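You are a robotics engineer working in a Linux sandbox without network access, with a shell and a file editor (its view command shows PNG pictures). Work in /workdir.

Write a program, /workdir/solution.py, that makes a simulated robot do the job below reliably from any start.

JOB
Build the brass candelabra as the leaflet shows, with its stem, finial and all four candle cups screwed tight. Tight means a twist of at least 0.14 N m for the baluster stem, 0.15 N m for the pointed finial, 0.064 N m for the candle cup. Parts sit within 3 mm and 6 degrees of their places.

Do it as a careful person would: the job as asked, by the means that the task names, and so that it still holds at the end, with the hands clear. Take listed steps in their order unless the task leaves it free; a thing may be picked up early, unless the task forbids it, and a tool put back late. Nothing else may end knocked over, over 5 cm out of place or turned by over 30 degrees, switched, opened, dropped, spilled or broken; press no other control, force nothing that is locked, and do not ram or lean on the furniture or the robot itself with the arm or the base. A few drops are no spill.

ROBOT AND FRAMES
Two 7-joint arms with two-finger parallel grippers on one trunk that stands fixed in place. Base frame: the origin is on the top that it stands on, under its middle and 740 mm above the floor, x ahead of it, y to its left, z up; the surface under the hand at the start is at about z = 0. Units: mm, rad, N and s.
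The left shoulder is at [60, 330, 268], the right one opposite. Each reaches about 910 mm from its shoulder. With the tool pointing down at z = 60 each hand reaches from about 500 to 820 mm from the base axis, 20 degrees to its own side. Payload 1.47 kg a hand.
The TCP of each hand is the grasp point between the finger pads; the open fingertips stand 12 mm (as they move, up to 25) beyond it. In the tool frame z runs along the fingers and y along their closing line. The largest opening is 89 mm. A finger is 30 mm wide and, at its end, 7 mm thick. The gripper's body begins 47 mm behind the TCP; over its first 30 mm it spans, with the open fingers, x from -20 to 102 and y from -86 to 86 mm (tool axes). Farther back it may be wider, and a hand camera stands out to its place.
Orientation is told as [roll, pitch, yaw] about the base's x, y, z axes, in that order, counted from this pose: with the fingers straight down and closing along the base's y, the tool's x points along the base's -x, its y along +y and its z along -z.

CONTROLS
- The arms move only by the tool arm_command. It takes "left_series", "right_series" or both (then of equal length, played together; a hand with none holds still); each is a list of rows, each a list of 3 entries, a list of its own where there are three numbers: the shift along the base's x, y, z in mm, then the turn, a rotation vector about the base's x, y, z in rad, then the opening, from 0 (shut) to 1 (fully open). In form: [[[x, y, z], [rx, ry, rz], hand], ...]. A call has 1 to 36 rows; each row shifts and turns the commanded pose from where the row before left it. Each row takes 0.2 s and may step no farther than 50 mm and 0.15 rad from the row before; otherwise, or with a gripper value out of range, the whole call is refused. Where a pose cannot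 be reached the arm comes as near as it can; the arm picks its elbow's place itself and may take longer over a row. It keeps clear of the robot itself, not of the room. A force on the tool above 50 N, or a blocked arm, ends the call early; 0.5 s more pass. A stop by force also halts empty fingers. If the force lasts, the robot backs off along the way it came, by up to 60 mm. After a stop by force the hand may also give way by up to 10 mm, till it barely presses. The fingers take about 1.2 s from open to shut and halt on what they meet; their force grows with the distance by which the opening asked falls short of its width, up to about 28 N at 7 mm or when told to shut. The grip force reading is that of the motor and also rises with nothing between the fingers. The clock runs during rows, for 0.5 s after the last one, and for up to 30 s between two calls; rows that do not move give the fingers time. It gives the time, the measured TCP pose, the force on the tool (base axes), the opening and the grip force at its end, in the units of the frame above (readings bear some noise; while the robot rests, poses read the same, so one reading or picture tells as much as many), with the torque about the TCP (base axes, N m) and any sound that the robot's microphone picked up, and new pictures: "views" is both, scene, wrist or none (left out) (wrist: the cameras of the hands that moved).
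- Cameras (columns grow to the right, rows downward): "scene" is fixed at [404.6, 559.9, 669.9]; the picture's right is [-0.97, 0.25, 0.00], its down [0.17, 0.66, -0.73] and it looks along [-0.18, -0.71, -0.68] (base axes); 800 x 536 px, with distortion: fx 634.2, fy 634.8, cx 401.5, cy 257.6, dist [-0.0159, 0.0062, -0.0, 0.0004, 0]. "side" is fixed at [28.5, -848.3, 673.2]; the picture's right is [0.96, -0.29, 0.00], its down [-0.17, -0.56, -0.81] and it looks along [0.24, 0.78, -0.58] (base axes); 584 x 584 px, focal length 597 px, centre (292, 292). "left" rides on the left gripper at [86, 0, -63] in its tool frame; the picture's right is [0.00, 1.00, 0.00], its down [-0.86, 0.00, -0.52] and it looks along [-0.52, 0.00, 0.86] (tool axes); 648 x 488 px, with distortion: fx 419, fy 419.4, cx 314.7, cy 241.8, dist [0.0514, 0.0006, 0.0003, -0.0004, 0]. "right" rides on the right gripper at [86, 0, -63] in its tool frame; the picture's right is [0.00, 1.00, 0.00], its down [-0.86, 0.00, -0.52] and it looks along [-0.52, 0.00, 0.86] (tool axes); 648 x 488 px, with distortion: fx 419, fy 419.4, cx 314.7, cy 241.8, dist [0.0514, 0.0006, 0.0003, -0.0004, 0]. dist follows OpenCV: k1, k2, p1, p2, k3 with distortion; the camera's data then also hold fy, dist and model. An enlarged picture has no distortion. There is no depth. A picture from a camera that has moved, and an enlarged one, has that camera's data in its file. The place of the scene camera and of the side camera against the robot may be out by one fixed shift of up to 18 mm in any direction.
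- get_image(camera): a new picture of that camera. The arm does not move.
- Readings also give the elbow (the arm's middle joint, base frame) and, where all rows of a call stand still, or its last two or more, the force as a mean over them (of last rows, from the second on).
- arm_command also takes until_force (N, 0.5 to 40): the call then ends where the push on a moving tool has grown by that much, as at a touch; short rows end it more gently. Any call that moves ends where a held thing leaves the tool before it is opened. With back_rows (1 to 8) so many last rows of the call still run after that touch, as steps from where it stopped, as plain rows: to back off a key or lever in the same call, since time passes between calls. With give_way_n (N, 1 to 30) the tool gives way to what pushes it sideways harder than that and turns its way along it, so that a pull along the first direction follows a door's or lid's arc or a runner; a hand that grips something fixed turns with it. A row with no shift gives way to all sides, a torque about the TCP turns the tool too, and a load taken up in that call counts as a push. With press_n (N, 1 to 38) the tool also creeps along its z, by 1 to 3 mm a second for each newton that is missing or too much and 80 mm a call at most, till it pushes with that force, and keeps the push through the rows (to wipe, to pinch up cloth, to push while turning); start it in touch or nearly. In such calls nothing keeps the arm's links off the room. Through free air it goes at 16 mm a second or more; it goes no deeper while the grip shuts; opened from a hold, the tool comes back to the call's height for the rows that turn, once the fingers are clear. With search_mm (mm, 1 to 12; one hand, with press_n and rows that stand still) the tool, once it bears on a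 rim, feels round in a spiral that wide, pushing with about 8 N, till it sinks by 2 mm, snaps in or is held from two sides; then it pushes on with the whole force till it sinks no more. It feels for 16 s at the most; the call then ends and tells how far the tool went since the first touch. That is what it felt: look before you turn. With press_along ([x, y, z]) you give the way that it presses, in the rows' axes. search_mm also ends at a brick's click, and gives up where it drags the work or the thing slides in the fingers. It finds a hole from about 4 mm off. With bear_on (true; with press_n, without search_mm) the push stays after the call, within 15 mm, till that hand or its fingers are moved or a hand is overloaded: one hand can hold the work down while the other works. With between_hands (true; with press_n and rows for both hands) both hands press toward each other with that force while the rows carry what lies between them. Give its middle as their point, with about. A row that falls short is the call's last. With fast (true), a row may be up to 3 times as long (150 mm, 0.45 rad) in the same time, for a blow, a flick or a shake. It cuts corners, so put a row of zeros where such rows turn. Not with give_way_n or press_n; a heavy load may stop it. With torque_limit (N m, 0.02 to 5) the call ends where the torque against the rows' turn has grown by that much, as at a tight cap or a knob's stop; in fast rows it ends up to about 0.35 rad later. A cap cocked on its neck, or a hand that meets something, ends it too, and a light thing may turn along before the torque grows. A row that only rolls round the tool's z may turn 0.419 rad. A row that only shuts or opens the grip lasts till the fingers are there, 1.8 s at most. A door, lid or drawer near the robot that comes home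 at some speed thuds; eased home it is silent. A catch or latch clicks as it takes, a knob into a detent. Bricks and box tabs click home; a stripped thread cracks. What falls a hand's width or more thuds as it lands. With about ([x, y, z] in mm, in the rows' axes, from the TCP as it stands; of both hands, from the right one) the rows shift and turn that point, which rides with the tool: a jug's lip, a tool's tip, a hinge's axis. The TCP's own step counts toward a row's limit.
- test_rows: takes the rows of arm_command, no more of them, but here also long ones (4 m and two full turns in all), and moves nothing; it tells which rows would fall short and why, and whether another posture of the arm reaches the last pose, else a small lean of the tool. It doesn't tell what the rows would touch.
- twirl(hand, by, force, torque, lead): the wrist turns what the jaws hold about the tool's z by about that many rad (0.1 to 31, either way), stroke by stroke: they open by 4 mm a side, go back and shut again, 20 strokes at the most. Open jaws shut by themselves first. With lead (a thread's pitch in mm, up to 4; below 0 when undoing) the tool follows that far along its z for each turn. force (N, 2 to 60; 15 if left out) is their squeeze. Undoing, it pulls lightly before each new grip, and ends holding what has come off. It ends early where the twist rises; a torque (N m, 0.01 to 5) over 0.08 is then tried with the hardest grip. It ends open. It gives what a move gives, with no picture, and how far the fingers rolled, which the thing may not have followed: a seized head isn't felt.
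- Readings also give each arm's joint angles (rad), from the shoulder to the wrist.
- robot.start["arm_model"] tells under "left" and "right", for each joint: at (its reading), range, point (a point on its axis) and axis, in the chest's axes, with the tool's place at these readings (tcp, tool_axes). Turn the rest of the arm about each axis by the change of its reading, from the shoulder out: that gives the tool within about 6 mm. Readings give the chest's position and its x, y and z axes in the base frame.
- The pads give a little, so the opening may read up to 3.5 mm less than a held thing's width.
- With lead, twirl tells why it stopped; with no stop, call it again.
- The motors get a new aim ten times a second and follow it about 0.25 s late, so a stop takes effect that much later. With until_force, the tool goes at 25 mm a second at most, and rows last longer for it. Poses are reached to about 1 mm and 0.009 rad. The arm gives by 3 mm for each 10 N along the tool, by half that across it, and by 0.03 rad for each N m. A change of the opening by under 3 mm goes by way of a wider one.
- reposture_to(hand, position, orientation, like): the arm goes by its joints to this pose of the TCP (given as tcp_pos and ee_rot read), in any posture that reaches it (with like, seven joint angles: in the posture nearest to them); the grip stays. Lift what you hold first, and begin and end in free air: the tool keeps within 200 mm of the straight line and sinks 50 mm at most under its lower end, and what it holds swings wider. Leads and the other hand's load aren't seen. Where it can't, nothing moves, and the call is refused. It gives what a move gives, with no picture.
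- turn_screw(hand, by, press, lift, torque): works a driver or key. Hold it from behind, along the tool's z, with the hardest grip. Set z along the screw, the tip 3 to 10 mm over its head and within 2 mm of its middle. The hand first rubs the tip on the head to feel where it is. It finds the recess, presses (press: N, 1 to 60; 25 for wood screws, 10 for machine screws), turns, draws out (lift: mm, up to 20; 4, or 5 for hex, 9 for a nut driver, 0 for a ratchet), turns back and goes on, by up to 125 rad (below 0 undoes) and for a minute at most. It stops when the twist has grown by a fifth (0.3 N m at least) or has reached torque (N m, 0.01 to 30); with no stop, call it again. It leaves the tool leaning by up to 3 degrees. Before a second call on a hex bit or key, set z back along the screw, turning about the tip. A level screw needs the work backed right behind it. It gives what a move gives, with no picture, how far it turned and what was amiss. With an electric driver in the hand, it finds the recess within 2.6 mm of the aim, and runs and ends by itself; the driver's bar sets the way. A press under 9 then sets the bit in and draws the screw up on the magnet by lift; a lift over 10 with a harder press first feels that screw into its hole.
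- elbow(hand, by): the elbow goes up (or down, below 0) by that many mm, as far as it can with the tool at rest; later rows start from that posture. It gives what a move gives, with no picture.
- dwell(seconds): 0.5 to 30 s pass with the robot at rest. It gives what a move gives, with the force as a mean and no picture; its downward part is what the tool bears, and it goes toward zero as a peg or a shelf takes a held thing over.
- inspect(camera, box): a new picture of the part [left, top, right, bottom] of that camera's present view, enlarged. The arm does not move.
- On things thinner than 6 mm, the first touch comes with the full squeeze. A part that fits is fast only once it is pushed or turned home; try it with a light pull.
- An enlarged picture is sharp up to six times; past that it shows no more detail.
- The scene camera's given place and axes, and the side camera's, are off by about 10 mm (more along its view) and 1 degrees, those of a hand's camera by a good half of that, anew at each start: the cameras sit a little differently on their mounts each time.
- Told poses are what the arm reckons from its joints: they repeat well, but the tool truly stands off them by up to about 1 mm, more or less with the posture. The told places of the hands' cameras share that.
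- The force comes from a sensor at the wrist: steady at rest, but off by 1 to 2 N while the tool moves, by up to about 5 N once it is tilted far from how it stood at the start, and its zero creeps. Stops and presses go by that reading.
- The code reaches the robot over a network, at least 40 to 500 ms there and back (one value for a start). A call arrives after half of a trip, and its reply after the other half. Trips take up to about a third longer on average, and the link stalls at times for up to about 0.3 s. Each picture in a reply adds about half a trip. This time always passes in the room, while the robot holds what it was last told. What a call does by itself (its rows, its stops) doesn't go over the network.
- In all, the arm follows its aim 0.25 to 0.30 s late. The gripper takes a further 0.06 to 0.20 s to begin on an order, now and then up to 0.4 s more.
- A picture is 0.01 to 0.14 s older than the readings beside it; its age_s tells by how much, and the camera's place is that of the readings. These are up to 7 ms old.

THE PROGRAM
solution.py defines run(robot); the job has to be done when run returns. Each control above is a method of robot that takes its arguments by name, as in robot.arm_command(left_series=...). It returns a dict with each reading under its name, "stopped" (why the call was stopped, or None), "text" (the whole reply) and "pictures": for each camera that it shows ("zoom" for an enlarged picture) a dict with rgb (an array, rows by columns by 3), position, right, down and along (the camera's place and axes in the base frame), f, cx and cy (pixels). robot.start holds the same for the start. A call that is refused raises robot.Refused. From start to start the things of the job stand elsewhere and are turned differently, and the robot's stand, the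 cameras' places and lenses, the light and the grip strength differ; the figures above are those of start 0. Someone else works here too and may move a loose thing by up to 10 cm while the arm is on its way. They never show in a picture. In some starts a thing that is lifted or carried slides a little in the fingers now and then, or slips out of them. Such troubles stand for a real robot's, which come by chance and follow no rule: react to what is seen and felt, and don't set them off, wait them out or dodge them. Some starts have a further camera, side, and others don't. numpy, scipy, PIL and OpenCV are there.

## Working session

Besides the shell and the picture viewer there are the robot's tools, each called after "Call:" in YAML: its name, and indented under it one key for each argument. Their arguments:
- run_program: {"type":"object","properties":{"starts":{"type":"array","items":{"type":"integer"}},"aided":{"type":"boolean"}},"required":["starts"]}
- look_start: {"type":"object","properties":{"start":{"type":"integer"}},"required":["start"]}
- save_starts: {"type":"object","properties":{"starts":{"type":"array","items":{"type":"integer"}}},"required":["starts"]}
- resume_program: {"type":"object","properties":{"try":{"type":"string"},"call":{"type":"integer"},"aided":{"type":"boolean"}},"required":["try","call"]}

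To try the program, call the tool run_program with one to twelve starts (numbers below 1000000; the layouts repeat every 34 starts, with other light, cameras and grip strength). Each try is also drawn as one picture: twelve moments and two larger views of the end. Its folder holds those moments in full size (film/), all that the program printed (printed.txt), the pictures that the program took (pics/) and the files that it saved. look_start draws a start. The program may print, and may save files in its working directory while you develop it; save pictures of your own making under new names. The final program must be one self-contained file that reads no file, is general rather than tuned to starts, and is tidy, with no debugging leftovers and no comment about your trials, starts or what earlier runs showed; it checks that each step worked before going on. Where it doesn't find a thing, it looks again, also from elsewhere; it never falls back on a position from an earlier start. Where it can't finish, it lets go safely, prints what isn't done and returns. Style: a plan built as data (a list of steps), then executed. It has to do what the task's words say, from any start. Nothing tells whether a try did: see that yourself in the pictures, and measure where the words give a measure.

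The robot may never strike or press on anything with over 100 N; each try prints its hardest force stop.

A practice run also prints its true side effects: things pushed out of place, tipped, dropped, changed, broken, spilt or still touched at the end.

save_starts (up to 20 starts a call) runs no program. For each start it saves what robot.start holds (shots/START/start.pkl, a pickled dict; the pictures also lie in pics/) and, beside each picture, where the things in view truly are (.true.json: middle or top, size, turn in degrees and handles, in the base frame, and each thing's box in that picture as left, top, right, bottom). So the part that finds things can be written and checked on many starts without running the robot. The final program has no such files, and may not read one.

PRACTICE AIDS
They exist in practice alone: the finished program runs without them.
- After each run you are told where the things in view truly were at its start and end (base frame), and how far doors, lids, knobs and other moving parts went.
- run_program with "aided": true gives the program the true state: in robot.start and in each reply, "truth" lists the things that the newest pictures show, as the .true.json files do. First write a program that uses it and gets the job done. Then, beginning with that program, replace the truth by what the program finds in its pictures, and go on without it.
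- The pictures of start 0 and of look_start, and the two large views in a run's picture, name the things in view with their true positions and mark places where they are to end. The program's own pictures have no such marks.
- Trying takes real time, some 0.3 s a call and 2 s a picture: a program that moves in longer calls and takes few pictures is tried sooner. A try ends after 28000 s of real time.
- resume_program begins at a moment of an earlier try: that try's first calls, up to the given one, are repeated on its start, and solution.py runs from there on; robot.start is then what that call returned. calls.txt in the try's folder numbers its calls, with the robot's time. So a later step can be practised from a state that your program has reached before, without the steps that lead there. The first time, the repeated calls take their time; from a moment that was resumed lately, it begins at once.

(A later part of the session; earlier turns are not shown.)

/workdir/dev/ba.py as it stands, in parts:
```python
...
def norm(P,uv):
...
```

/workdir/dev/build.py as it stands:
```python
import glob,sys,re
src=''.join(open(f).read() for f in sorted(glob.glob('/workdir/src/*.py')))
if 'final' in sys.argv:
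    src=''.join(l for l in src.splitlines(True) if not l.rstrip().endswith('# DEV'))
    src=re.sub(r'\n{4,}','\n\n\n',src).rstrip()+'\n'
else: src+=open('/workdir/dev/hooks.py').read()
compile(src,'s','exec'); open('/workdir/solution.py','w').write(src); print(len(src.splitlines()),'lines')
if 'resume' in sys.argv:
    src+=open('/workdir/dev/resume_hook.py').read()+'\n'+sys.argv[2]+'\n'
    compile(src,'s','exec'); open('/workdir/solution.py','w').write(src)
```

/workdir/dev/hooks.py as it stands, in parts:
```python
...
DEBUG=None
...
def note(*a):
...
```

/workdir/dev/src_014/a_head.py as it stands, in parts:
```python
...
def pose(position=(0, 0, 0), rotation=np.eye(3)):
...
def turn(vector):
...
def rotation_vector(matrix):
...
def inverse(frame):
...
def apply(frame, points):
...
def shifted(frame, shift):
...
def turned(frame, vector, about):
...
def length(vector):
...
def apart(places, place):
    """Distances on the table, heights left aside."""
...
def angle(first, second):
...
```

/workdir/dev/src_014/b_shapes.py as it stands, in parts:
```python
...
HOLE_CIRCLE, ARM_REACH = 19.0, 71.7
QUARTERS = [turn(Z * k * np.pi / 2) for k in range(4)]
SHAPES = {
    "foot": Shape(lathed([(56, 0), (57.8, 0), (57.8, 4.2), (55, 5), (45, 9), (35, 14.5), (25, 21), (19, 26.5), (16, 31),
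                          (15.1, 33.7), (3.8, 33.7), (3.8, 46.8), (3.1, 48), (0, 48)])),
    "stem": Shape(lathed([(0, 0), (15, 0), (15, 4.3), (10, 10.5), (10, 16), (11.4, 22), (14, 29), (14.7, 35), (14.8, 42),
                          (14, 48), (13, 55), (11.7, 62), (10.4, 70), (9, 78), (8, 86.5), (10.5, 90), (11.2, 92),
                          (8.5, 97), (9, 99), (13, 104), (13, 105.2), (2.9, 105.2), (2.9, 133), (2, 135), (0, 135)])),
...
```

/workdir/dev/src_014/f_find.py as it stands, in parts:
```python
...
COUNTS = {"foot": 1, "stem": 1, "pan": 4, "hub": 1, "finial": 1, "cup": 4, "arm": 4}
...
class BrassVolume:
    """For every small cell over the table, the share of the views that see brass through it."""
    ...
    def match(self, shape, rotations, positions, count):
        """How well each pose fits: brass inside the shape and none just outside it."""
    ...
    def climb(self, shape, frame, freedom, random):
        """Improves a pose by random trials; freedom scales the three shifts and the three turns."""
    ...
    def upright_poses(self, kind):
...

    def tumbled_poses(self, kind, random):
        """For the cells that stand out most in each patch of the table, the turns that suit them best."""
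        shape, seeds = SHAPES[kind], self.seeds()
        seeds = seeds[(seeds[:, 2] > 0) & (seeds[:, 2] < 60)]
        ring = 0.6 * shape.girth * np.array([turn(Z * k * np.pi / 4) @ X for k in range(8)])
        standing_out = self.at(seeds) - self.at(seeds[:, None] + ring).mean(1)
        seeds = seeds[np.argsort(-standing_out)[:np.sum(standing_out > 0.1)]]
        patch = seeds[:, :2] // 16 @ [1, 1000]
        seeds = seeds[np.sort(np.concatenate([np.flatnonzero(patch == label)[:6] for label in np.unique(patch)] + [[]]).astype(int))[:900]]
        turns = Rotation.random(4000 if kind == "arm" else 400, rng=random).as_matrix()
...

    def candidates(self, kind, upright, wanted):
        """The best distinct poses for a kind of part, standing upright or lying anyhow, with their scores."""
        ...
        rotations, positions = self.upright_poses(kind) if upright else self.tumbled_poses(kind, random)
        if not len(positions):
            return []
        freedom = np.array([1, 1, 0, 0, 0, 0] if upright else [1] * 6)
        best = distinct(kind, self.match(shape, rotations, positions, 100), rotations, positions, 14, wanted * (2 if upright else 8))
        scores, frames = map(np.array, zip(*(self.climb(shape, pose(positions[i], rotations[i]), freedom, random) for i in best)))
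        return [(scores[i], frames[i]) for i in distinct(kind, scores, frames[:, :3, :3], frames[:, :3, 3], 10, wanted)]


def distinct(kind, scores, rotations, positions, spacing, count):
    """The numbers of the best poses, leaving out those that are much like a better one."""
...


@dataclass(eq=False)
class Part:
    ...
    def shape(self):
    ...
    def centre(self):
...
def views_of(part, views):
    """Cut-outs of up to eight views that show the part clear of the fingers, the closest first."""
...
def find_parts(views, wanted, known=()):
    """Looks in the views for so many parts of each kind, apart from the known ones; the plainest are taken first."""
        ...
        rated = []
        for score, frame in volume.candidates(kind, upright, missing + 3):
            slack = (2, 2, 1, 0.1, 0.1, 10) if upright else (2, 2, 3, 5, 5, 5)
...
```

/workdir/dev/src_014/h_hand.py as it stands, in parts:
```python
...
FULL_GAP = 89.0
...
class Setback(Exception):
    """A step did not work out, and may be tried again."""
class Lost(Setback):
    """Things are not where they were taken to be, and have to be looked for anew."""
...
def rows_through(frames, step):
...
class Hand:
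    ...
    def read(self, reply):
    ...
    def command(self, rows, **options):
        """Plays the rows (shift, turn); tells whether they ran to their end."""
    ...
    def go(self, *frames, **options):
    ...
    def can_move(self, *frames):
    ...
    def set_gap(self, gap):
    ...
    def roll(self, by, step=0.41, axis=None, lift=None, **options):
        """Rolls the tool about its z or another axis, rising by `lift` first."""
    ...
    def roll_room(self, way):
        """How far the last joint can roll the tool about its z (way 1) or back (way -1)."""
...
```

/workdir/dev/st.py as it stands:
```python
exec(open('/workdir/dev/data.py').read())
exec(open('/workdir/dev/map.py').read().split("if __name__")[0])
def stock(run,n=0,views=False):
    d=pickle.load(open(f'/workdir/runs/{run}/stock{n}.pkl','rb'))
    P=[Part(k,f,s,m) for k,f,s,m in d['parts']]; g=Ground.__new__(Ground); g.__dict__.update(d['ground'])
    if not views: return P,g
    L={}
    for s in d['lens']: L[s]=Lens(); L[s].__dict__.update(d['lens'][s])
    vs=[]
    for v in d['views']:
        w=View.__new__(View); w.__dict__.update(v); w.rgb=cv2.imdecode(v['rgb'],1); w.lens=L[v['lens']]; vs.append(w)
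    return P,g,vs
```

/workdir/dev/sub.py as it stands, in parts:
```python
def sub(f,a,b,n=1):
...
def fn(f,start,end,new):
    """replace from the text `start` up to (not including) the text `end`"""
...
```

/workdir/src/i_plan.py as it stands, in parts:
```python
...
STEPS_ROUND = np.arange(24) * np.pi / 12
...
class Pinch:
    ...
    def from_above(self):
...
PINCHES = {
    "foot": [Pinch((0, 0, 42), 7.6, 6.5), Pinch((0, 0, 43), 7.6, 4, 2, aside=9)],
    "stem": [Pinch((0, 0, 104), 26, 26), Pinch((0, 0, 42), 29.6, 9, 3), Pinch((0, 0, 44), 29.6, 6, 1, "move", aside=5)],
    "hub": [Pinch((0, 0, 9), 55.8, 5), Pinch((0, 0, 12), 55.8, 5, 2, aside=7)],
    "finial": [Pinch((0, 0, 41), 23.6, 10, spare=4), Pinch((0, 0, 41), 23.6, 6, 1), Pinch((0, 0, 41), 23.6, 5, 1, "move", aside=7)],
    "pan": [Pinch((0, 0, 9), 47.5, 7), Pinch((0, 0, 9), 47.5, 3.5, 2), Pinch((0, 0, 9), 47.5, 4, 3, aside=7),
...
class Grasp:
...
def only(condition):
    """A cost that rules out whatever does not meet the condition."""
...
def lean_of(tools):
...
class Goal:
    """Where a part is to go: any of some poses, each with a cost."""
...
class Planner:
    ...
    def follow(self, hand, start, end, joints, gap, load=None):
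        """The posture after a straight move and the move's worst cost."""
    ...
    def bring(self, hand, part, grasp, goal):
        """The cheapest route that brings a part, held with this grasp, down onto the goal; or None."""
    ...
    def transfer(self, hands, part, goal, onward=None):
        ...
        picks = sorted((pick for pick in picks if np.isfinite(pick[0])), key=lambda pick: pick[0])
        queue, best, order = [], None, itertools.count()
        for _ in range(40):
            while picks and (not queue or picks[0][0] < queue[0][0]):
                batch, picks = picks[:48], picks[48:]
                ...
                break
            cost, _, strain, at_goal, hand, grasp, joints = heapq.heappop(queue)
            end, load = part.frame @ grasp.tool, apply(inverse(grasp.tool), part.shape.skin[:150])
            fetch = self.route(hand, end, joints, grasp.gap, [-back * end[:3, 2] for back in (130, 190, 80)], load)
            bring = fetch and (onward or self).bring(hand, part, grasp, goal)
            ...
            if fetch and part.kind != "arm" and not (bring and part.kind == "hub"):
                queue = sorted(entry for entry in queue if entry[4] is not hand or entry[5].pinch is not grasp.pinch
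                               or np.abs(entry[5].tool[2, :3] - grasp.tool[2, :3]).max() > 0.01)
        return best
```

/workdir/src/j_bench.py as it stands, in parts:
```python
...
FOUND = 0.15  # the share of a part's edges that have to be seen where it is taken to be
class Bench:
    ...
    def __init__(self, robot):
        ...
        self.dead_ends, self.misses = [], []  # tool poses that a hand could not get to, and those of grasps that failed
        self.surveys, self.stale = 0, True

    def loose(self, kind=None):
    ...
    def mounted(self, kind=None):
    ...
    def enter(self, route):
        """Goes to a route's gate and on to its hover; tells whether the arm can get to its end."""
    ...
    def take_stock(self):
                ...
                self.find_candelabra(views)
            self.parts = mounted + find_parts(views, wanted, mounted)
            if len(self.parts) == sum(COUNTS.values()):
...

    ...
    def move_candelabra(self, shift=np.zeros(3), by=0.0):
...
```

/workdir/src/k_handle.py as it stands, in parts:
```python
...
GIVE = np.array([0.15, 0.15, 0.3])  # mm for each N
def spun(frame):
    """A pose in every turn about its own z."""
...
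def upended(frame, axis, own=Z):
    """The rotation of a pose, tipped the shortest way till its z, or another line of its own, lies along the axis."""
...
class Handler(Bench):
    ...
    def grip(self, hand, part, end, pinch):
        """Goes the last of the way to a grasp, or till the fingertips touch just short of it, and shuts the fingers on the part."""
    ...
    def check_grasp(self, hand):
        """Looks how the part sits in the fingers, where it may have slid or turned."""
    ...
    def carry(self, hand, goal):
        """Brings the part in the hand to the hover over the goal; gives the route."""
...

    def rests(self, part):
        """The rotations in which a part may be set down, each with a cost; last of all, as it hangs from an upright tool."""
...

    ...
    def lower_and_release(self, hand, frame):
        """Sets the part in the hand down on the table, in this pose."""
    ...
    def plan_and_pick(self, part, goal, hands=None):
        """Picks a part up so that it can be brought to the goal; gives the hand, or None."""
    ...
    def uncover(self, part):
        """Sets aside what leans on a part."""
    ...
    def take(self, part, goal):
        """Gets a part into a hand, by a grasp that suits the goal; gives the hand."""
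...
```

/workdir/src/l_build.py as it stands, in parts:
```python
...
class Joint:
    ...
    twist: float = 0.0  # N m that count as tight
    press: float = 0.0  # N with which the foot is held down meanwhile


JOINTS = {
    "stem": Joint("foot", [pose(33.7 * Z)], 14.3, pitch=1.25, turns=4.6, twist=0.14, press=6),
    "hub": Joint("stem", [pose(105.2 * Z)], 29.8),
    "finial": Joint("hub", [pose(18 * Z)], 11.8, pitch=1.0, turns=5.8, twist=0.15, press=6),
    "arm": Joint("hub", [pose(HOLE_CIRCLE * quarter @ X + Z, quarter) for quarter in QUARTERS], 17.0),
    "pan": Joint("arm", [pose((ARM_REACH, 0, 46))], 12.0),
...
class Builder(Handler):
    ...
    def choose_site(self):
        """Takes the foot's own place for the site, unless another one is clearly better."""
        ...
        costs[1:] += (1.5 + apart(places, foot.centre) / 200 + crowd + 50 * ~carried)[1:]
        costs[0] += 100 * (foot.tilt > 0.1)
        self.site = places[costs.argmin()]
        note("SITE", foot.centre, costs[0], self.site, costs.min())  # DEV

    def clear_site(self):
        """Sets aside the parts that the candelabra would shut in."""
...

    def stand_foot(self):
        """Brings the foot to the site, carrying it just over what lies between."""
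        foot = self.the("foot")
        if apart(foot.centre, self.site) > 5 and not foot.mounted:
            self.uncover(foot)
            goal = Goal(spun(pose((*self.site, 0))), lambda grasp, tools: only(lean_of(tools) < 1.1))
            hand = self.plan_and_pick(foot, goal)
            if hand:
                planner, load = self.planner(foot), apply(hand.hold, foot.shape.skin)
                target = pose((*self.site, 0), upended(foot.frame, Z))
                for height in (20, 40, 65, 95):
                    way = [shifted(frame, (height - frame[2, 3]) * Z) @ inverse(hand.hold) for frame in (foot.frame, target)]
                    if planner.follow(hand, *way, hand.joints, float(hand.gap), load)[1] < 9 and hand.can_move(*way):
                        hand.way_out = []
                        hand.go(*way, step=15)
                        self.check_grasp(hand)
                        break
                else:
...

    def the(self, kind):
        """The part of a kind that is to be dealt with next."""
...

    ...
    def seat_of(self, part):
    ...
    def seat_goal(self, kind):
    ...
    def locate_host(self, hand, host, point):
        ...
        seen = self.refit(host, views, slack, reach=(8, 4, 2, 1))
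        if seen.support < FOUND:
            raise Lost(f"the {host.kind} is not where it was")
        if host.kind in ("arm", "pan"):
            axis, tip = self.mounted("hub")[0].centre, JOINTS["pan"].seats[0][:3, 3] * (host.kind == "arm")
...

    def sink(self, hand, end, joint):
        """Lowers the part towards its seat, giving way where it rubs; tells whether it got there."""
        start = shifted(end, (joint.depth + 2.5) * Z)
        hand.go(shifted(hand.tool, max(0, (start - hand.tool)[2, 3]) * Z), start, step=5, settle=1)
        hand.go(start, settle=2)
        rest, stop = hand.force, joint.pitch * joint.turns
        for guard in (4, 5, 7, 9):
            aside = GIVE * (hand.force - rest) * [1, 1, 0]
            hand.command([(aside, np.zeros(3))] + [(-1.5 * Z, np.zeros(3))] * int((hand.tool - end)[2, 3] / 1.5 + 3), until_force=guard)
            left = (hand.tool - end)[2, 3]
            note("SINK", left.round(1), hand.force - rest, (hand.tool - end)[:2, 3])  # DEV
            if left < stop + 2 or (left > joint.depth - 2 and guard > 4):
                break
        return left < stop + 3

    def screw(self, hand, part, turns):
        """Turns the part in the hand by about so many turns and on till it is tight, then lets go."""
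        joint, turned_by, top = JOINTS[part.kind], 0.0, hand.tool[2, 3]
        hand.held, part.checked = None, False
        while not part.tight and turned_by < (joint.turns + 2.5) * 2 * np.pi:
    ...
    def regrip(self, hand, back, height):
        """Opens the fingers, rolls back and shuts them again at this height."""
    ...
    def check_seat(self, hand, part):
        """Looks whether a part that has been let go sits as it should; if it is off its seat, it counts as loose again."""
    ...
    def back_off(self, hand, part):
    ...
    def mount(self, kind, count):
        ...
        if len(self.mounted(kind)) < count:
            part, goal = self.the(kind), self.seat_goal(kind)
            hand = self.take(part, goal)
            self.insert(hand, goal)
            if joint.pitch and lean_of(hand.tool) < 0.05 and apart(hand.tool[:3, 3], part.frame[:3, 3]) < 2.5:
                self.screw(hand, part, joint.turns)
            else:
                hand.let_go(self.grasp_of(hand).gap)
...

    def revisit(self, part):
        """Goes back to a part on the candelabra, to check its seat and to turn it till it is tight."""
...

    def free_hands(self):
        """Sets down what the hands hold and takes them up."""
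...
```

```bash
cd /workdir && dev/lg.sh 017_start62 590 830 | grep -v "test " | cut -c1-180 | head -30;  dev/lg.sh 017_start62 608 611 r | sed 's/\(left\|right\) joints allow.*\]//' | cut -c1-200; dev/lg.sh 017_start62 700 704 r | sed 's/\(left\|right\) joints allow.*\]//' | cut -c1-200
```

```text
1012 c594 FIT 58 pan at [398.73 213.46 183.63] moved [-0.61 -0.09 -0.01] [-0.09 1.26 -0.24] support 0.43
1012 c594 FIT 59 pan at [398.75 213.45 183.7] moved [-0.59 -0.09 -5.93] [-0.11 1.22 -0.23] support 0.44
1012 c594 FIT 60 pan at [398.77 213.45 183.77] moved [-0.58 -0.1 -11.86] [-0.13 1.19 -0.23] support 0.44
1012 c594 SEAT pan [-0.68 -0.11 0.14] 1.2 0.44
1012 c594 STEP ('mount', 'pan', 3)
1014 c595 PICK pan [245. -31. 21.] tilt 0 pinch 0 cost 0.1 fetch l[245. -31. 40.] lean 0 c0.0 bring l[324. 108. 207.] lean 0 c0.0
1029 c604 FIT 61 pan at [244.78 -30.7 15.14] moved [-0.25 0.7 -0.7] [0.01 0. -0.22] support 0.4
1042 c609 BRING l[324. 107. 207.] lean 0 c0.0
1045 c611 SETBACK mount ('pan', 3) the pan has slipped out of the fingers
1156 c688 FIT 62 foot at [308.63 198.22 0.05] moved [-0.46 0.1 -0.82] [-0.03 0. -0.] support 0.34
1156 c688 STOCK 16 [('pan', [440, -19, 5], 0, 0.26), ('pan', [245, -30, 21], 0, 0.25), ('cup', [430, -106, 21], 0, 0.3), ('cup', [531, -62, 21], 0, 0.27), ('cup', [488, 61, 21], 0,
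1156 c688 PICK pan [245. -30. 21.] tilt 0 pinch 0 cost 0.7 fetch l[245. -30. 40.] lean 0 c0.0 bring l[324. 108. 207.] lean 0 c0.0
1191 c697 FIT 63 pan at [245.22 -29.91 15.35] moved [-0.06 0.43 -0.44] [-0.01 0.02 0.49] support 0.49
1203 c702 BRING l[324. 108. 207.] lean 0 c0.0
1207 c704 SETBACK mount ('pan', 3) the pan has slipped out of the fingers
1319 c781 FIT 64 foot at [308.43 198.55 0.11] moved [-0.19 0.38 -0.76] [-0.1 0.02 -0.] support 0.35
1319 c781 STOCK 16 [('pan', [440, -19, 5], 0, 0.26), ('pan', [245, -31, 21], 0, 0.23), ('cup', [430, -106, 21], 0, 0.31), ('cup', [531, -62, 21], 0, 0.28), ('cup', [488, 61, 21], 0
1319 c781 PICK pan [245. -31. 21.] tilt 0 pinch 0 cost 0.0 fetch l[245. -31. 40.] lean 0 c0.0 bring l[324. 108. 207.] lean 0 c0.0
1353 c790 FIT 65 pan at [244.7 -30.14 15.5] moved [0.09 0.7 -0.34] [-0.02 0. 2.41] support 0.43
1366 c795 BRING l[324. 108. 207.] lean 0 c0.0
1374 c800 HOLD 66 pan at [323.94 108.46 248.33] moved [0.29 0.08 0.87] [0.16 -0.12 -0.15] support 0.28
1383 c805 FIT 67 arm at [312.01 179.25 137.87] moved [0.7 -0.27 0.14] [-0.53 0.19 0.35] support 0.24
1391 c809 SINK 0.4 [0.2 0.3 1.5] [0.66 -0.48]
1398 c816 FIT 68 pan at [325.65 107.25 182.39] moved [0.68 -0.87 -0.38] [1.06 0.49 0.35] support 0.4
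1398 c816 FIT 69 pan at [325.66 107.24 182.46] moved [0.68 -0.89 -6.31] [1.03 0.46 0.36] support 0.4
1398 c816 FIT 70 pan at [324.48 103.84 188.84] moved [-0.45 -4. -5.94] [-2.09 1.42 18.66] support 0.14
1398 c816 SEAT pan [0.64 -0.8 -0.31] 1.1 0.4
1398 c816 STEP ('mount', 'pan', 4)
1400 c817 PICK pan [440. -19. 5.] tilt 0 pinch 0 cost 0.0 fetch r[440. -19. 25.] lean 0 c0.0 bring r[219. 181. 207.] lean 0 c0.0
1414 c826 FIT 71 pan at [440.74 -19.7 0.27] moved [0.64 -0.25 0.26] [-0. 0.01 -0.75] support 0.47
1040 c608  . l [244.9 -31.1 40.2] [-0. 0. 2.4] F [0.2 0.4 -0.3] T [-0.08 0.07 0.02] g 46.4 q7 0.37 
1042 c609  . l [244.8 -30.9 60.0] [-0. 0. 2.4] F [0.2 0.5 -1.0] T [-0.06 0.05 0.02] g 46.4 q7 0.36 
1042 c609 BRING l[324. 107. 207.] lean 0 c0.0
1044 c610  . l [246.3 -34.7 264.2] [0. 0.03 2.39] F [1.0 0.5 5.9] T [-0.14 0.17 0.01] g 0.0 q7 0.34  STOP 7 (left hand): the held thing left the tool; the commanded pose is now the measured one
1045 c611  . l [244.5 -31.3 256.7] [-0.01 0.01 2.4] F [0.3 0.5 -0.1] T [-0.07 0.05 0.03] g 0.0 q7 0.34
1045 c611 SETBACK mount ('pan', 3) the pan has slipped out of the fingers
1199 c700  . l [245.4 -29.8 40.9] [0. 0. -2.32] F [0.6 0.6 -0.1] T [-0.1 0.1 0.02] g 61.9 q7 1.94 
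1201 c701  . l [245.3 -29.7 40.9] [0. 0. -2.32] F [0.4 0.7 0.1] T [-0.08 0.1 0.01] g 46.4 q7 1.94 
1203 c702  . l [245.1 -29.8 60.1] [0. 0. -2.32] F [0.3 0.6 -0.6] T [-0.1 0.07 0.01] g 46.4 q7 1.94 
1203 c702 BRING l[324. 108. 207.] lean 0 c0.0
1205 c703  . l [246.8 -33.1 253.9] [0.03 -0.01 -2.32] F [0.4 0.0 3.8] T [-0.03 0.05 0.02] g 0.0 q7 1.9  STOP 7 (left hand): the held thing left the tool; the commanded pose is now the measured one
1207 c704  . l [245.3 -30.4 246.7] [0.01 -0.01 -2.32] F [0.4 0.4 -0.1] T [-0.07 0.07 0.01] g 0.0 q7 1.91
1207 c704 SETBACK mount ('pan', 3) the pan has slipped out of the fingers
```

```bash
cd /workdir && python3 -c "
import cv2,numpy as np
a=[cv2.imread('runs/017_start62/fits/%03d_fit_pan.jpg'%i) for i in (61,63)]
cv2.imwrite('view/p.png',np.vstack(a))"; grep -h "slipped" runs/01[2-7]*/log.txt | wc -l; for r in runs/01[2-7]*; do grep -B3 "SETBACK.*slipped" $r/log.txt | grep -v "SETBACK" | sed 's/\(left\|right\) joints allow.*\]//; s/ F .* g / g /; s/q \[[^]]*\]//' | cut -c1-150 | sed "s|^|${r:5} |"; done
```

```text
10
014_start145 [360s c214 r561] test every row is in reach
014_start145 [362s c215 r564]   . l [201.5, 40.2, 86.1] [ 0.    0.52 -0.55] g 0.0   stopped in row 11 (left hand): the held thing left the tool; the commanded pose
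014_start145 [364s c216 r567]   . l [200.7, 39.9, 86.2] [ 0.    0.52 -0.56] g 0.0 
014_start146 [924s c604 r1320]   . r [46.9, -816.5, 447.0] [-0.01  0.05  1.56] g 20.4   stops so far: 48, the hardest at 100 N stopped in row 2 (right hand): the f
014_start146 [926s c605 r1322]   . l [292.2, 211.7, 289.1] [-0.01  0.01  2.62] g 0.0   stops so far: 48, the hardest at 100 N stopped in row 7 (left hand): the hel
014_start146 [928s c606 r1324]   . l [291.3, 212.3, 286.3] [-0.01 -0.    2.62] g 0.0  stops so far: 48, the hardest at 100 N
014_start146 --
014_start146 [2821s c1929 r4053] BRING r[400.  81.  45.] lean 0 c0.1
014_start146 [2822s c1930 r4054]   . r [402.4, 142.3, 112.1] [-0.01 -0.02  1.55] g 0.0   stops so far: 192, the hardest at 101 N stopped in row 3 (right hand): the
014_start146 [2824s c1931 r4055]   . r [401.4, 140.3, 108.8] [-0.01 -0.01  1.55] g 0.0  stops so far: 192, the hardest at 101 N
014_start157 [1541s c840 r2177] BRING l[205. -57. 208.] lean 0 c0.0
014_start157 [1542s c841 r2178]   . l [296.4, -270.5, 61.1] [-0.    0.    2.37] g 0.0   stopped in row 1 (left hand): the held thing left the tool; the commanded p
014_start157 [1544s c842 r2180]   . l [296.4, -270.3, 61.0] [-0.    0.    2.37] g 0.0 
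015_start157 [2100s c828 r3022] BRING l[362.  39. 347.] lean 100 c1.4
015_start157 [2102s c829 r3023]   . l [464.6, 324.5, 64.4] [-0.01  0.5   1.62] g 0.0   stopped in row 2 (left hand): the held thing left the tool; the commanded po
015_start157 [2104s c830 r3024]   . l [462.4, 322.4, 62.5] [0.   0.5  1.62] g 0.0 
016_start157 [618s c15 r40] BRING r[306. -47. 187.] lean 0 c1.1
016_start157 [621s c16 r43]   . r [285.1, 111.3, 300.1] [ 0.01 -0.03  0.62] g 0.0   stopped in row 7 (right hand): the held thing left the tool; the commanded pose
016_start157 [623s c17 r46]   . r [284.3, 109.7, 294.4] [ 0.01 -0.02  0.62] g 0.0 
017_start62 [1042s c609 r2084] BRING l[324. 107. 207.] lean 0 c0.0
017_start62 [1044s c610 r2088]   . l [246.3, -34.7, 264.2] [0.   0.03 2.39] g 0.0   stopped in row 7 (left hand): the held thing left the tool; the commanded pose
017_start62 [1045s c611 r2091]   . l [244.5, -31.3, 256.7] [-0.01  0.01  2.4 ] g 0.0 
017_start62 --
017_start62 [1203s c702 r2413] BRING l[324. 108. 207.] lean 0 c0.0
017_start62 [1205s c703 r2418]   . l [246.8, -33.1, 253.9] [ 0.03 -0.01 -2.32] g 0.0   stopped in row 7 (left hand): the held thing left the tool; the commanded p
017_start62 [1207s c704 r2421]   . l [245.3, -30.4, 246.7] [ 0.01 -0.01 -2.32] g 0.0 
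017_start78 [3118s c1841 r6623] BRING l[ 281. -120.   44.] lean 0 c2.4
017_start78 [3120s c1842 r6628]   . l [359.4, -141.5, 267.2] [-0.01  0.02  1.57] g 0.0   stopped in row 7 (left hand): the held thing left the tool; the commanded
017_start78 [3122s c1843 r6631]   . l [358.3, -140.0, 260.4] [-0.01  0.01  1.57] g 0.0 
017_start85 [165s c93 r361]   . l [322.3, 45.8, 61.2] [ 0.   -0.    1.32] g 18.5  
017_start85 [166s c94 r364]   . l [322.3, 45.9, 61.2] [ 0.   -0.    1.32] g 7.8  
017_start85 [168s c95 r368]   . l [322.5, 45.8, 81.8] [ 0.   -0.    1.32] g 0.0  
```

View /workdir/view/p.png

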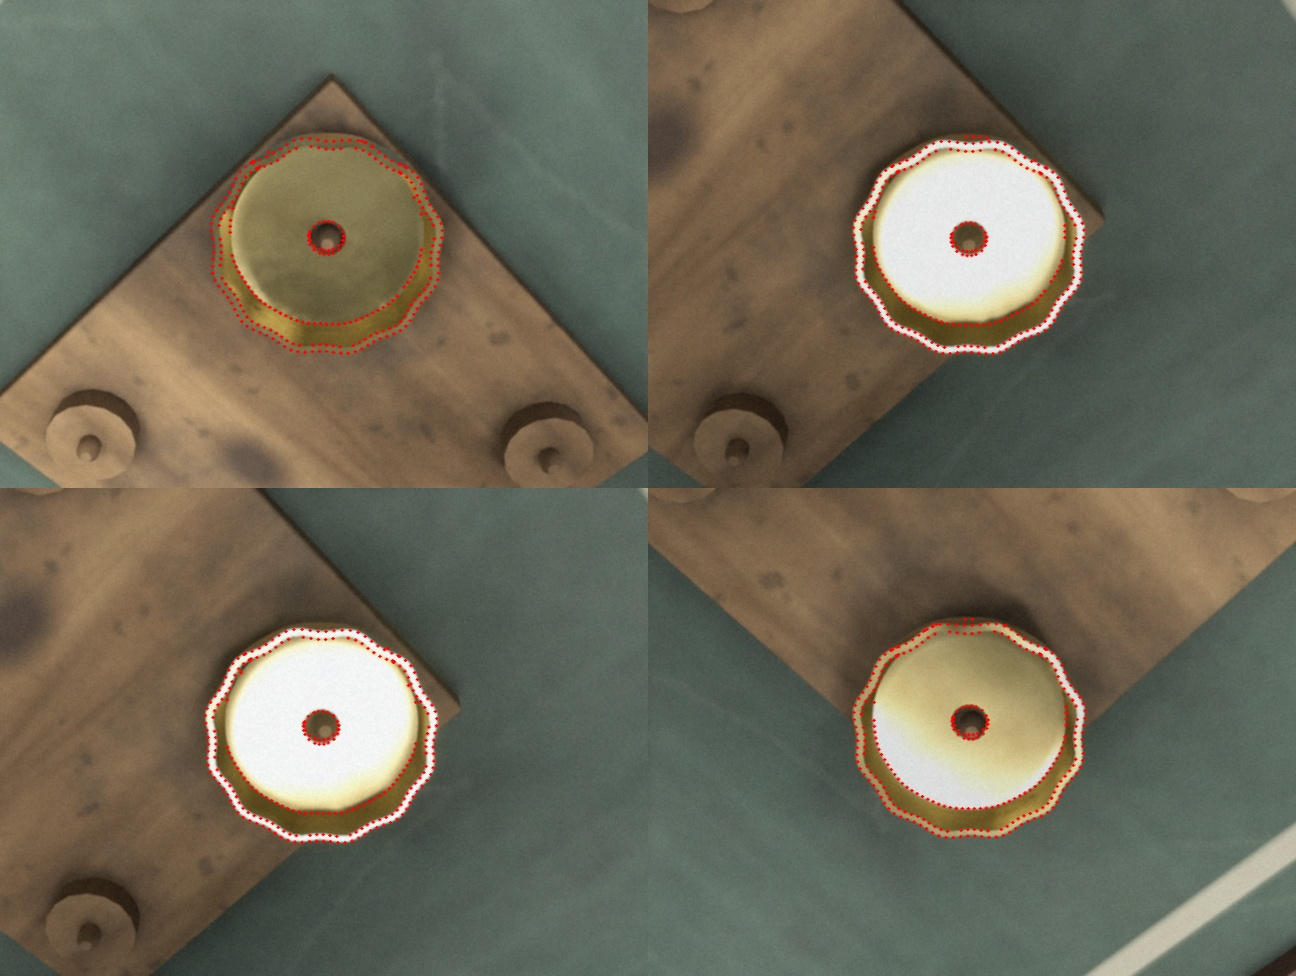

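```bash
cd /workdir && cp -r src dev/src_017 && cat dev/sub.py && cat > dev/e1.py <<'E'
exec(open('/workdir/dev/sub.py').read())
sub('i_plan','''        queue, best, order = [], None, itertools.count()
        for _ in range(40):
            while picks''','''        queue, best, order, tried = [], None, itertools.count(), []
        while hands := [hand for hand in hands if tried.count(hand) < 30]:
            queue = sorted(entry for entry in queue if entry[4] in hands)
            while picks''')
sub('i_plan','''            cost, _, strain, at_goal, hand, grasp, joints = heapq.heappop(queue)
''','''            cost, _, strain, at_goal, hand, grasp, joints = heapq.heappop(queue)
            tried.append(hand)
''')
sub('i_plan','''                queue = sorted(entry for entry in queue if entry[4] is not hand or entry[5].pinch is not grasp.pinch
                               or np.abs(entry[5].tool[2, :3] - grasp.tool[2, :3]).max() > 0.01)''','''                queue = [entry for entry in queue if entry[4] is not hand or entry[5].pinch is not grasp.pinch
                         or np.abs(entry[5].tool[2, :3] - grasp.tool[2, :3]).max() > 0.01]''')
sub('l_build','''        costs[0] += 100 * (foot.tilt > 0.1)
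''','''        costs[1:] += sum(3 * (apart(places[1:], miss[:3, 3]) < 70) for miss in self.misses)
        costs[0] += 100 * (foot.tilt > 0.1)
''')
fn('l_build','    def stand_foot(self):','    def the(self, kind):','''    def stand_foot(self):
        """Brings the foot to the site, or to another one if it cannot be taken there."""
        foot = self.the("foot")
        for _ in range(5):
            if foot.mounted or apart(foot.centre, self.site) < 5:
                break
            self.uncover(foot)
            goal = Goal(spun(pose((*self.site, 0))), lambda grasp, tools: only(lean_of(tools) < 1.1))
            if hand := self.plan_and_pick(foot, goal):
                self.lower_and_release(hand, self.carry_low(hand, pose((*self.site, 0), upended(foot.frame, Z))) or self.carry(hand, goal).goal)
                break
            self.misses.append(goal.frames[0])
            self.choose_site()
            self.clear_site()
        foot.mounted, self.site = True, foot.centre[:2]

''')
sub('l_build','''                self.lower_and_release(hand, self.carry_low(hand, pose((*self.site, 0), upended(foot.frame, Z))) or self.carry(hand, goal).goal)
''','''                target = pose((*self.site, 0), upended(foot.frame, Z))
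                self.lower_and_release(hand, target if self.carry_low(hand, target) else self.carry(hand, goal).goal)
''')
sub('k_handle','''    def rests(self, part):''','''    def carry_low(self, hand, target):
        """Carries the part in the hand over a place, just above what lies between; tells whether there was such a way."""
        part = hand.held
        planner, load = self.planner(part), apply(hand.hold, part.shape.skin)
        for height in (20, 40, 65, 95):
            way = [shifted(frame, (height - frame[2, 3]) * Z) @ inverse(hand.hold) for frame in (part.frame, target)]
            if planner.follow(hand, *way, hand.joints, float(hand.gap), load)[1] < 9 and hand.can_move(*way):
                hand.way_out = []
                hand.go(*way, step=15)
                self.check_grasp(hand)
                return True
        return False

    def rests(self, part):''')
fn('l_build','    def sink(self, hand, end, joint):','    def screw(self','''    def sink(self, hand, end, joint):
        """Lowers the part towards its seat, giving way where it rubs and rocking it where it wedges; tells whether it got there."""
        start = shifted(end, (joint.depth + 2.5) * Z)
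        hand.go(shifted(hand.tool, max(0, (start - hand.tool)[2, 3]) * Z), start, step=5, settle=1)
        hand.go(start, settle=2)
        rest, stop = hand.force, joint.pitch * joint.turns
        for guard, rock in joint.pushes:
            if rock:
                peg = hand.held.frame
                hand.command(rows_through([hand.tool, turned(hand.tool, rock * peg[:3, 1], apply(peg, 3 * Z))], 1) + [Hand.STILL])
            aside = GIVE * (hand.force - rest) * [1, 1, 0]
            hand.command([(aside, np.zeros(3))] + [(-1.5 * Z, np.zeros(3))] * int((hand.tool - end)[2, 3] / 1.5 + 3), until_force=guard)
            left = (hand.tool - end)[2, 3]
            note("SINK", left.round(1), hand.force - rest, (hand.tool - end)[:2, 3])  # DEV
            if left < stop + 2 or (left > joint.depth - 2.5 and guard > 4):
                break
        return left < stop + 3

''')
sub('l_build','''    press: float = 0.0  # N with which the foot is held down meanwhile
''','''    press: float = 0.0  # N with which the foot is held down meanwhile
    pushes: tuple = ((4, 0), (5, 0), (7, 0), (9, 0))  # the force of each push home, and by how much the part is rocked before it
''')
sub('l_build','''for quarter in QUARTERS], 17.0),''','''for quarter in QUARTERS], 17.0,
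                 pushes=((4, 0), (5, 0), (7, -0.035), (9, 0), (12, -0.025), (12, 0.095), (16, -0.035))),''')
sub('l_build','''            part, goal = self.the(kind), self.seat_goal(kind)
            hand = self.take(part, goal)
''','''            part, goal = self.the(kind), self.seat_goal(kind)
            if self.mounted("finial") and not self.routes_from_above(part, goal):
                self.turn_candelabra()
                raise Lost(f"no seat of a {kind} was in reach, so the candelabra has been turned")
            hand = self.take(part, goal)
''')
fn('l_build','    def revisit(self, part):','    def free_hands(self):','''    def routes_from_above(self, part, goal):
        """The routes by which an upright hand could bring a part to the goal, cheapest first, each with its grasp."""
        pinch = PINCHES[part.kind][0]
        grasps = [Grasp(tool, pinch) for tool in spun(pinch.from_above())[::12 if pinch.closing else 24]]
        routes = [(self.planner(part).bring(hand, part, grasp, goal), grasp) for hand in self.hands for grasp in grasps]
        return sorted((entry for entry in routes if entry[0]), key=lambda entry: entry[0].cost)

    def approach(self, part):
        """Brings an empty hand over a part on the candelabra and checks its seat; gives the hand and the pose to grip it in."""
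        goal = Goal(spun(pose(self.seat_of(part)[:3, 3])), lambda grasp, tools: 0, depth=JOINTS[part.kind].depth)
        for route, grasp in self.routes_from_above(part, goal):
            route.hand.opening = grasp.gap / FULL_GAP
            if self.enter(route):
                self.check_seat(route.hand, part)
                return route.hand, pose(part.frame[:3, 3], route.goal[:3, :3]) @ grasp.tool
        if part.kind == "cup":
            self.turn_candelabra()
        raise Lost(f"there was no way to the {part.kind}")

    def revisit(self, part):
        """Goes back to a part on the candelabra, to check its seat and to turn it till it is tight."""
        joint, (hand, end) = JOINTS[part.kind], self.approach(part)
        if joint.pitch and not part.tight:
            self.grip(hand, part, end, PINCHES[part.kind][0])
            self.screw(hand, part, max(0, (part.frame - self.seat_of(part))[2, 3] / joint.pitch - 1.5))
            self.back_off(hand, part)
            if not part.tight:
                raise Setback(f"the {part.kind} is not screwed home")

    def turn_candelabra(self, by=0.7):
        """Turns the whole candelabra on the table by its finial, the way that tightens that."""
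        finial = self.the("finial")
        hand, end = self.approach(finial)
        self.grip(hand, finial, end, PINCHES["finial"][0])
        hand.held = None
        self.regrip(hand, max(0.1, by + 0.4 - hand.roll_room(1)), end[2, 3])
        before = hand.tool
        hand.command([(0.5 * Z, np.zeros(3))] * 3)
        hand.roll(by, step=0.05, axis=-Z, torque_limit=0.6)
        self.move_candelabra(by=rotation_vector(hand.tool[:3, :3] @ before[:3, :3].T)[2])
        hand.set_gap(hand.pinch.width + 14)

''')
# search
sub('f_find','''    def tumbled_poses(self, kind, random):''','''    def lying_poses(self, kind):
        """The likeliest poses of a round part that has come to rest on its side or on its head."""
        shape, (_, spots) = SHAPES[kind], self.upright_poses("cup")
        tips = turn(np.outer(np.linspace(0, np.pi, 61), Y))
        heights = ((shape.middle - shape.skin) @ tips[:, 2].T).max(0)
        stable = [i for i in range(5, 61) if heights[i] == heights[i - 5:i + 6].min()]
        turns = np.array([turn(Z * by) @ tips[i] for i in stable for by in STEPS_ROUND])
        lifts = np.outer(np.repeat(heights[stable], len(STEPS_ROUND)), Z) - turns @ shape.middle
        rotations, positions = np.tile(turns, (len(spots), 1, 1)), (spots[:, None] + lifts).reshape(-1, 3)
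        best = np.argsort(-self.match(shape, rotations, positions, 20))[:10000] if len(spots) else []
        return rotations[best], positions[best]

    def tumbled_poses(self, kind, random):''')
sub('f_find','''        if not len(positions):
            return []
''','''        if not len(positions):
            return []
        if not upright and kind != "arm":
            rotations, positions = map(np.concatenate, zip((rotations, positions), self.lying_poses(kind)))
''')
sub('f_find','''        best = distinct(kind, self.match(shape, rotations, positions, 100), rotations, positions, 14, wanted * (2 if upright else 8))''',
'''        best = distinct(kind, self.match(shape, rotations, positions, 100), rotations, positions, 14, wanted * (2 if upright else 8), 8)''')
sub('f_find','''frames[:, :3, 3], 10, wanted)]''','''frames[:, :3, 3], 10, wanted, 4)]''')
fn('f_find','def distinct(','@dataclass(eq=False)','''def distinct(kind, scores, rotations, positions, spacing, count, per_spot):
    """The numbers of the best poses, leaving out those that are much like a better one or would crowd one spot."""
    marks = np.array([(0, 0, 0), (ARM_REACH, 0, 58), (55, 0, 4)] if kind == "arm" else [(0, 0, 0), (0, 0, max(SHAPES[kind].height, 30))])
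    marks, middles = marks @ rotations.transpose(0, 2, 1) + positions[:, None], rotations @ SHAPES[kind].middle + positions
    left, chosen = np.argsort(-scores), []
    while len(left) and len(chosen) < count:
        best = left[0]
        chosen.append(best)
        left = left[np.linalg.norm(marks[left] - marks[best], axis=2).max(1) > spacing]
        if kind != "arm" and np.sum(apart(middles[chosen], middles[best]) < 30) >= per_spot / 2:
            left = left[apart(middles[left], middles[best]) > 30]
    return chosen


''')
sub('f_find',">= per_spot / 2:",">= per_spot:")
sub('f_find',"wanted * (2 if upright else 8), 8)","wanted * (2 if upright else 8), 4)")
sub('f_find',"10, wanted, 4)]","10, wanted, 2)]")
sub('f_find','''volume.candidates(kind, upright, missing + 3):''','''volume.candidates(kind, upright, missing + (3 if upright or kind == "arm" else 7)):''')
sub('j_bench','''        self.surveys, self.stale = 0, True
''','''        self.phantoms = []  # what was faintly taken for a part, and was none at a closer look
        self.surveys, self.stale = 0, True
''')
sub('j_bench',"find_parts(views, wanted, mounted)","find_parts(views, wanted, mounted + self.phantoms)")
sub('j_bench','''        if seen.support < FOUND:
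            raise Lost(f"the {part.kind} is no longer''','''        if seen.support < FOUND:
            self.phantoms += [part] * (0 < part.support < 1.25 * FOUND and part.kind != "arm")
            raise Lost(f"the {part.kind} is no longer''')
E
python3 dev/e1.py && python3 dev/build.py && cat dev/data.py | head -20 && cat > dev/refind.py <<'E'
exec(open('/workdir/dev/st.py').read())
import sys,time,glob
for f in sorted(glob.glob('/workdir/runs/01[2-9]*/stock*.pkl'))[int(sys.argv[1])::2]:
    run,n=f.split('/')[-2],int(f[-5])
    if n==0 and not run.startswith('017'): continue
    P,g,vs=stock(run,n,True); M=[p for p in P if p.mounted]; t=time.time()
    F=find_parts(vs,{k:c-sum(p.kind==k for p in M) for k,c in COUNTS.items()},M)
    old=[p for p in P if not p.mounted]; d=lambda p:(p.kind,p.centre.round().tolist(),round(p.tilt,2),round(p.support,2))
    same=lambda p,q:p.kind==q.kind and length(p.centre-q.centre)<3 and angle(p.frame[:3,2],q.frame[:3,2])<0.1
    print(run,n,len(P),len(F)+len(M),round(time.time()-t),'gone',[d(p) for p in old if not any(same(p,q) for q in F)],'new',[d(p) for p in F if not any(same(p,q) for q in old)],'lying',[d(p) for p in F if p.kind!='arm' and p.tilt>0.2],'min',round(min([p.support for p in F]+[1]),2),flush=True)
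E
(python3 dev/refind.py 0 > /tmp/a0 2>&1 & python3 dev/refind.py 1 > /tmp/a1 2>&1; wait); sort /tmp/a0 /tmp/a1
```

```text
def sub(f,a,b,n=1):
    f='/workdir/src/'+f+'.py'; s=open(f).read(); assert s.count(a)>=1,(f,a); open(f,'w').write(s.replace(a,b) if n==0 else s.replace(a,b,n))
def fn(f,start,end,new):
    """replace from the text `start` up to (not including) the text `end`"""
    f='/workdir/src/'+f+'.py'; s=open(f).read(); i=s.index(start); j=s.index(end,i+1) if end else len(s); open(f,'w').write(s[:i]+new+s[j:])
2148 lines
exec(open('/workdir/dev/lib.py').read())
sys.path.insert(0,'/workdir/dev')
from truth import SHORT
def load(d): return pickle.load(open(f'/workdir/runs/{d}/pics.pkl','rb'))
def mont(ims,out,cols=4,w=400):
    h=int(w*ims[0].shape[0]/ims[0].shape[1]); ims=[cv2.resize(i if i.ndim==3 else np.dstack([i]*3),(w,h),interpolation=cv2.INTER_AREA) for i in ims]
    while len(ims)%cols: ims.append(ims[0]*0)
    cv2.imwrite('/workdir/view/'+out,np.vstack([np.hstack(ims[i:i+cols]) for i in range(0,len(ims),cols)])[:,:,::-1])
def views(D):
    lens={h:Lens() for h in('left','right')}; V=[]
    for p in D['pics']:
        if p['cam'] not in lens: continue
        v=View(p,lens[p['cam']],np.array(p['state'][p['cam']+'_tcp_pos'])); v.tag=p['tag']; v.cam=p['cam']; v.truth=p['truth']; V.append(v)
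    return lens,V
RUNS=[f'009_start{s}' for s in(0,1,4,7,10,17,25,33)]
def true_frame(t):
    k=SHORT[t['name']]; c=np.array(t['centre']); R=turn(Z*np.radians(t['yaw']))
    if k=='arm': return k,pose(c-R@[38,0,28],R)
    return k,pose([*c[:2],t['foot_top_z'][0]],R)
def draw(v,items,scale=1,color=(255,0,0)):
       ^^^^^
       ^^^^^
    F=find_parts(vs,{k:c-sum(p.kind==k for p in M) for k,c in COUNTS.items()},M)
    F=find_parts(vs,{k:c-sum(p.kind==k for p in M) for k,c in COUNTS.items()},M)
    if DEBUG is not None:  # DEV
    if DEBUG is not None:  # DEV
  File "/workdir/dev/refind.py", line 7, in <module>
  File "/workdir/dev/refind.py", line 7, in <module>
  File "/workdir/src/f_find.py", line 198, in find_parts
  File "/workdir/src/f_find.py", line 198, in find_parts
NameError: name 'DEBUG' is not defined
NameError: name 'DEBUG' is not defined
Traceback (most recent call last):
Traceback (most recent call last):
```

```bash
cd /workdir && sed -i 's/^import sys,time,glob/import sys,time,glob; DEBUG=None/' dev/refind.py; (python3 dev/refind.py 0 > /tmp/a0 2>&1 & python3 dev/refind.py 1 > /tmp/a1 2>&1; wait); sort /tmp/a0 /tmp/a1 | cut -c1-330
```

```text
Still running in the background as job /tmp/bash_jobs.1000/68437cf26ce9 (pid 8114).
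```

```bash
cd /workdir; sort /tmp/a0 /tmp/a1 | cut -c1-300
```

```text
012_start103 1 16 15 21 gone [('arm', [400.0, 201.0, 8.0], 1.41, 0.25)] new [] lying [] min 0.19
012_start103 2 16 16 18 gone [] new [] lying [] min 0.2
012_start103 3 16 16 16 gone [] new [] lying [] min 0.19
012_start106 1 16 16 23 gone [] new [] lying [] min 0.19
012_start106 2 16 16 20 gone [] new [] lying [] min 0.21
012_start106 3 16 16 22 gone [] new [] lying [] min 0.19
012_start106 4 16 16 22 gone [] new [] lying [] min 0.2
012_start110 1 16 15 20 gone [('arm', [213.0, 368.0, 8.0], 1.43, 0.2)] new [] lying [] min 0.26
012_start110 2 16 15 21 gone [('arm', [213.0, 368.0, 8.0], 1.42, 0.19)] new [] lying [] min 0.25
012_start110 3 16 15 21 gone [('arm', [213.0, 368.0, 8.0], 1.42, 0.2)] new [] lying [] min 0.26
012_start112 1 16 16 20 gone [] new [] lying [] min 0.19
012_start112 2 16 16 20 gone [] new [] lying [] min 0.17
012_start112 3 16 16 18 gone [] new [] lying [] min 0.19
012_start112 4 16 16 19 gone [] new [] lying [] min 0.19
012_start112 5 16 16 23 gone [] new [] lying [] min 0.19
012_start119 1 16 16 27 gone [] new [] lying [] min 0.19
012_start119 2 16 16 26 gone [] new [] lying [] min 0.17
012_start119 3 16 16 21 gone [] new [] lying [] min 0.21
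012_start123 1 16 16 24 gone [] new [] lying [] min 0.22
012_start123 2 16 16 29 gone [] new [] lying [] min 0.19
012_start123 3 16 16 19 gone [] new [] lying [] min 0.22
012_start123 4 16 16 19 gone [] new [] lying [] min 0.22
012_start123 5 16 16 22 gone [] new [] lying [] min 0.21
012_start123 6 16 16 21 gone [] new [] lying [] min 0.23
012_start123 7 16 16 20 gone [] new [] lying [] min 0.19
014_start140 1 16 16 16 gone [] new [] lying [] min 0.28
014_start140 2 16 16 16 gone [] new [] lying [] min 0.28
014_start144 1 16 16 27 gone [] new [] lying [] min 0.2
014_start145 1 16 16 20 gone [] new [] lying [] min 0.17
014_start145 2 16 15 20 gone [('arm', [166.0, 211.0, 11.0], 1.34, 0.17)] new [] lying [] min 0.21
014_start145 3 16 16 15 gone [] new [] lying [] min 0.26
014_start146 1 15 15 27 gone [] new [] lying [] min 0.24
014_start146 2 16 16 17 gone [] new [] lying [] min 0.24
014_start146 3 16 16 16 gone [] new [] lying [] min 0.27
014_start146 4 16 16 16 gone [] new [] lying [] min 0.32
014_start146 5 16 16 16 gone [] new [] lying [] min 0.34
014_start157 1 16 16 16 gone [] new [] lying [] min 0.22
014_start157 2 16 16 15 gone [] new [] lying [] min 0.23
014_start157 3 16 16 19 gone [] new [] lying [] min 0.24
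014_start159 1 16 16 19 gone [] new [] lying [] min 0.29
014_start159 2 16 16 17 gone [] new [] lying [] min 0.29
015_start157 1 16 16 30 gone [] new [] lying [] min 0.24
015_start157 2 16 16 20 gone [] new [] lying [] min 0.2
015_start157 3 16 16 24 gone [] new [] lying [] min 0.2
015_start157 4 16 16 23 gone [] new [] lying [] min 0.17
015_start157 5 16 16 19 gone [] new [] lying [] min 0.21
015_start157 6 16 16 23 gone [] new [] lying [] min 0.21
017_start101 0 16 16 21 gone [] new [] lying [] min 0.22
017_start62 0 16 16 25 gone [] new [] lying [] min 0.2
017_start62 1 16 16 20 gone [] new [] lying [] min 0.23
017_start62 2 16 16 18 gone [] new [] lying [] min 0.22
017_start68 0 16 16 21 gone [] new [] lying [] min 0.19
017_start75 0 16 16 27 gone [] new [] lying [] min 0.21
017_start78 0 16 16 19 gone [] new [] lying [] min 0.23
017_start78 1 16 16 18 gone [] new [] lying [] min 0.33
017_start78 2 16 16 16 gone [] new [] lying [] min 0.26
017_start78 3 16 16 20 gone [('cup', [567.0, -447.0, 33.0], 1.92, 0.16)] new [('cup', [403.0, -135.0, 14.0], 1.54, 0.25)] lying [('cup', [403.0, -135.0, 14.0], 1.54, 0.25)] min 0.25
017_start78 4 16 16 18 gone [('cup', [565.0, -448.0, 40.0], 1.72, 0.17)] new [('cup', [402.0, -135.0, 14.0], 1.56, 0.24)] lying [('cup', [402.0, -135.0, 14.0], 1.56, 0.24)] min 0.24
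017_start78 5 16 16 19 gone [('cup', [558.0, 216.0, 50.0], 2.69, 0.15)] new [('cup', [403.0, -135.0, 14.0], 1.54, 0.22)] lying [('cup', [403.0, -135.0, 14.0], 1.54, 0.22)] min 0.22
017_start85 0 16 16 19 gone [] new [] lying [] min 0.21
017_start85 1 16 16 21 gone [] new [] lying [] min 0.22
```

```bash
cd /workdir && cat > dev/t_arm.py <<'E'
exec(open('/workdir/dev/st.py').read())
import sys,time
for run,n,pt in [('012_start103',1,(400,201)),('012_start110',1,(213,368)),('014_start145',2,(166,211))]:
    P,g,vs=stock(run,n,True); M=[p for p in P if p.mounted]; DEBUG=[]; t=time.time()
    F=find_parts(vs,{k:c-sum(p.kind==k for p in M) for k,c in COUNTS.items()},M)
    print(run,len(F)+len(M),round(time.time()-t),sorted({(round(float(r),2),tuple(p.centre.round().tolist()),round(p.tilt,2),round(p.support,2)) for r,p in DEBUG if p.kind=='arm' and apart(p.centre,pt)<40})[::-1][:3])
    old=min(P,key=lambda p:apart(p.centre,pt)); V=BrassVolume(vs); print('  old pose scores',V.climb(old.shape,old.frame,np.ones(6),np.random.default_rng(0))[0],len(views_of(old,vs)))
E
python3 dev/t_arm.py
```

```text
012_start103 15 19 [(0.13, (421.0, 191.0, 17.0), 1.26, 0.09)]
  old pose scores 0.42529335618019104 8
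012_start110 15 20 [(0.39, (213.0, 368.0, 11.0), 1.33, 0.16)]
  old pose scores 0.3437332808971405 8
014_start145 15 19 [(0.36, (167.0, 211.0, 12.0), 1.31, 0.15)]
  old pose scores 0.33637332916259766 7
```

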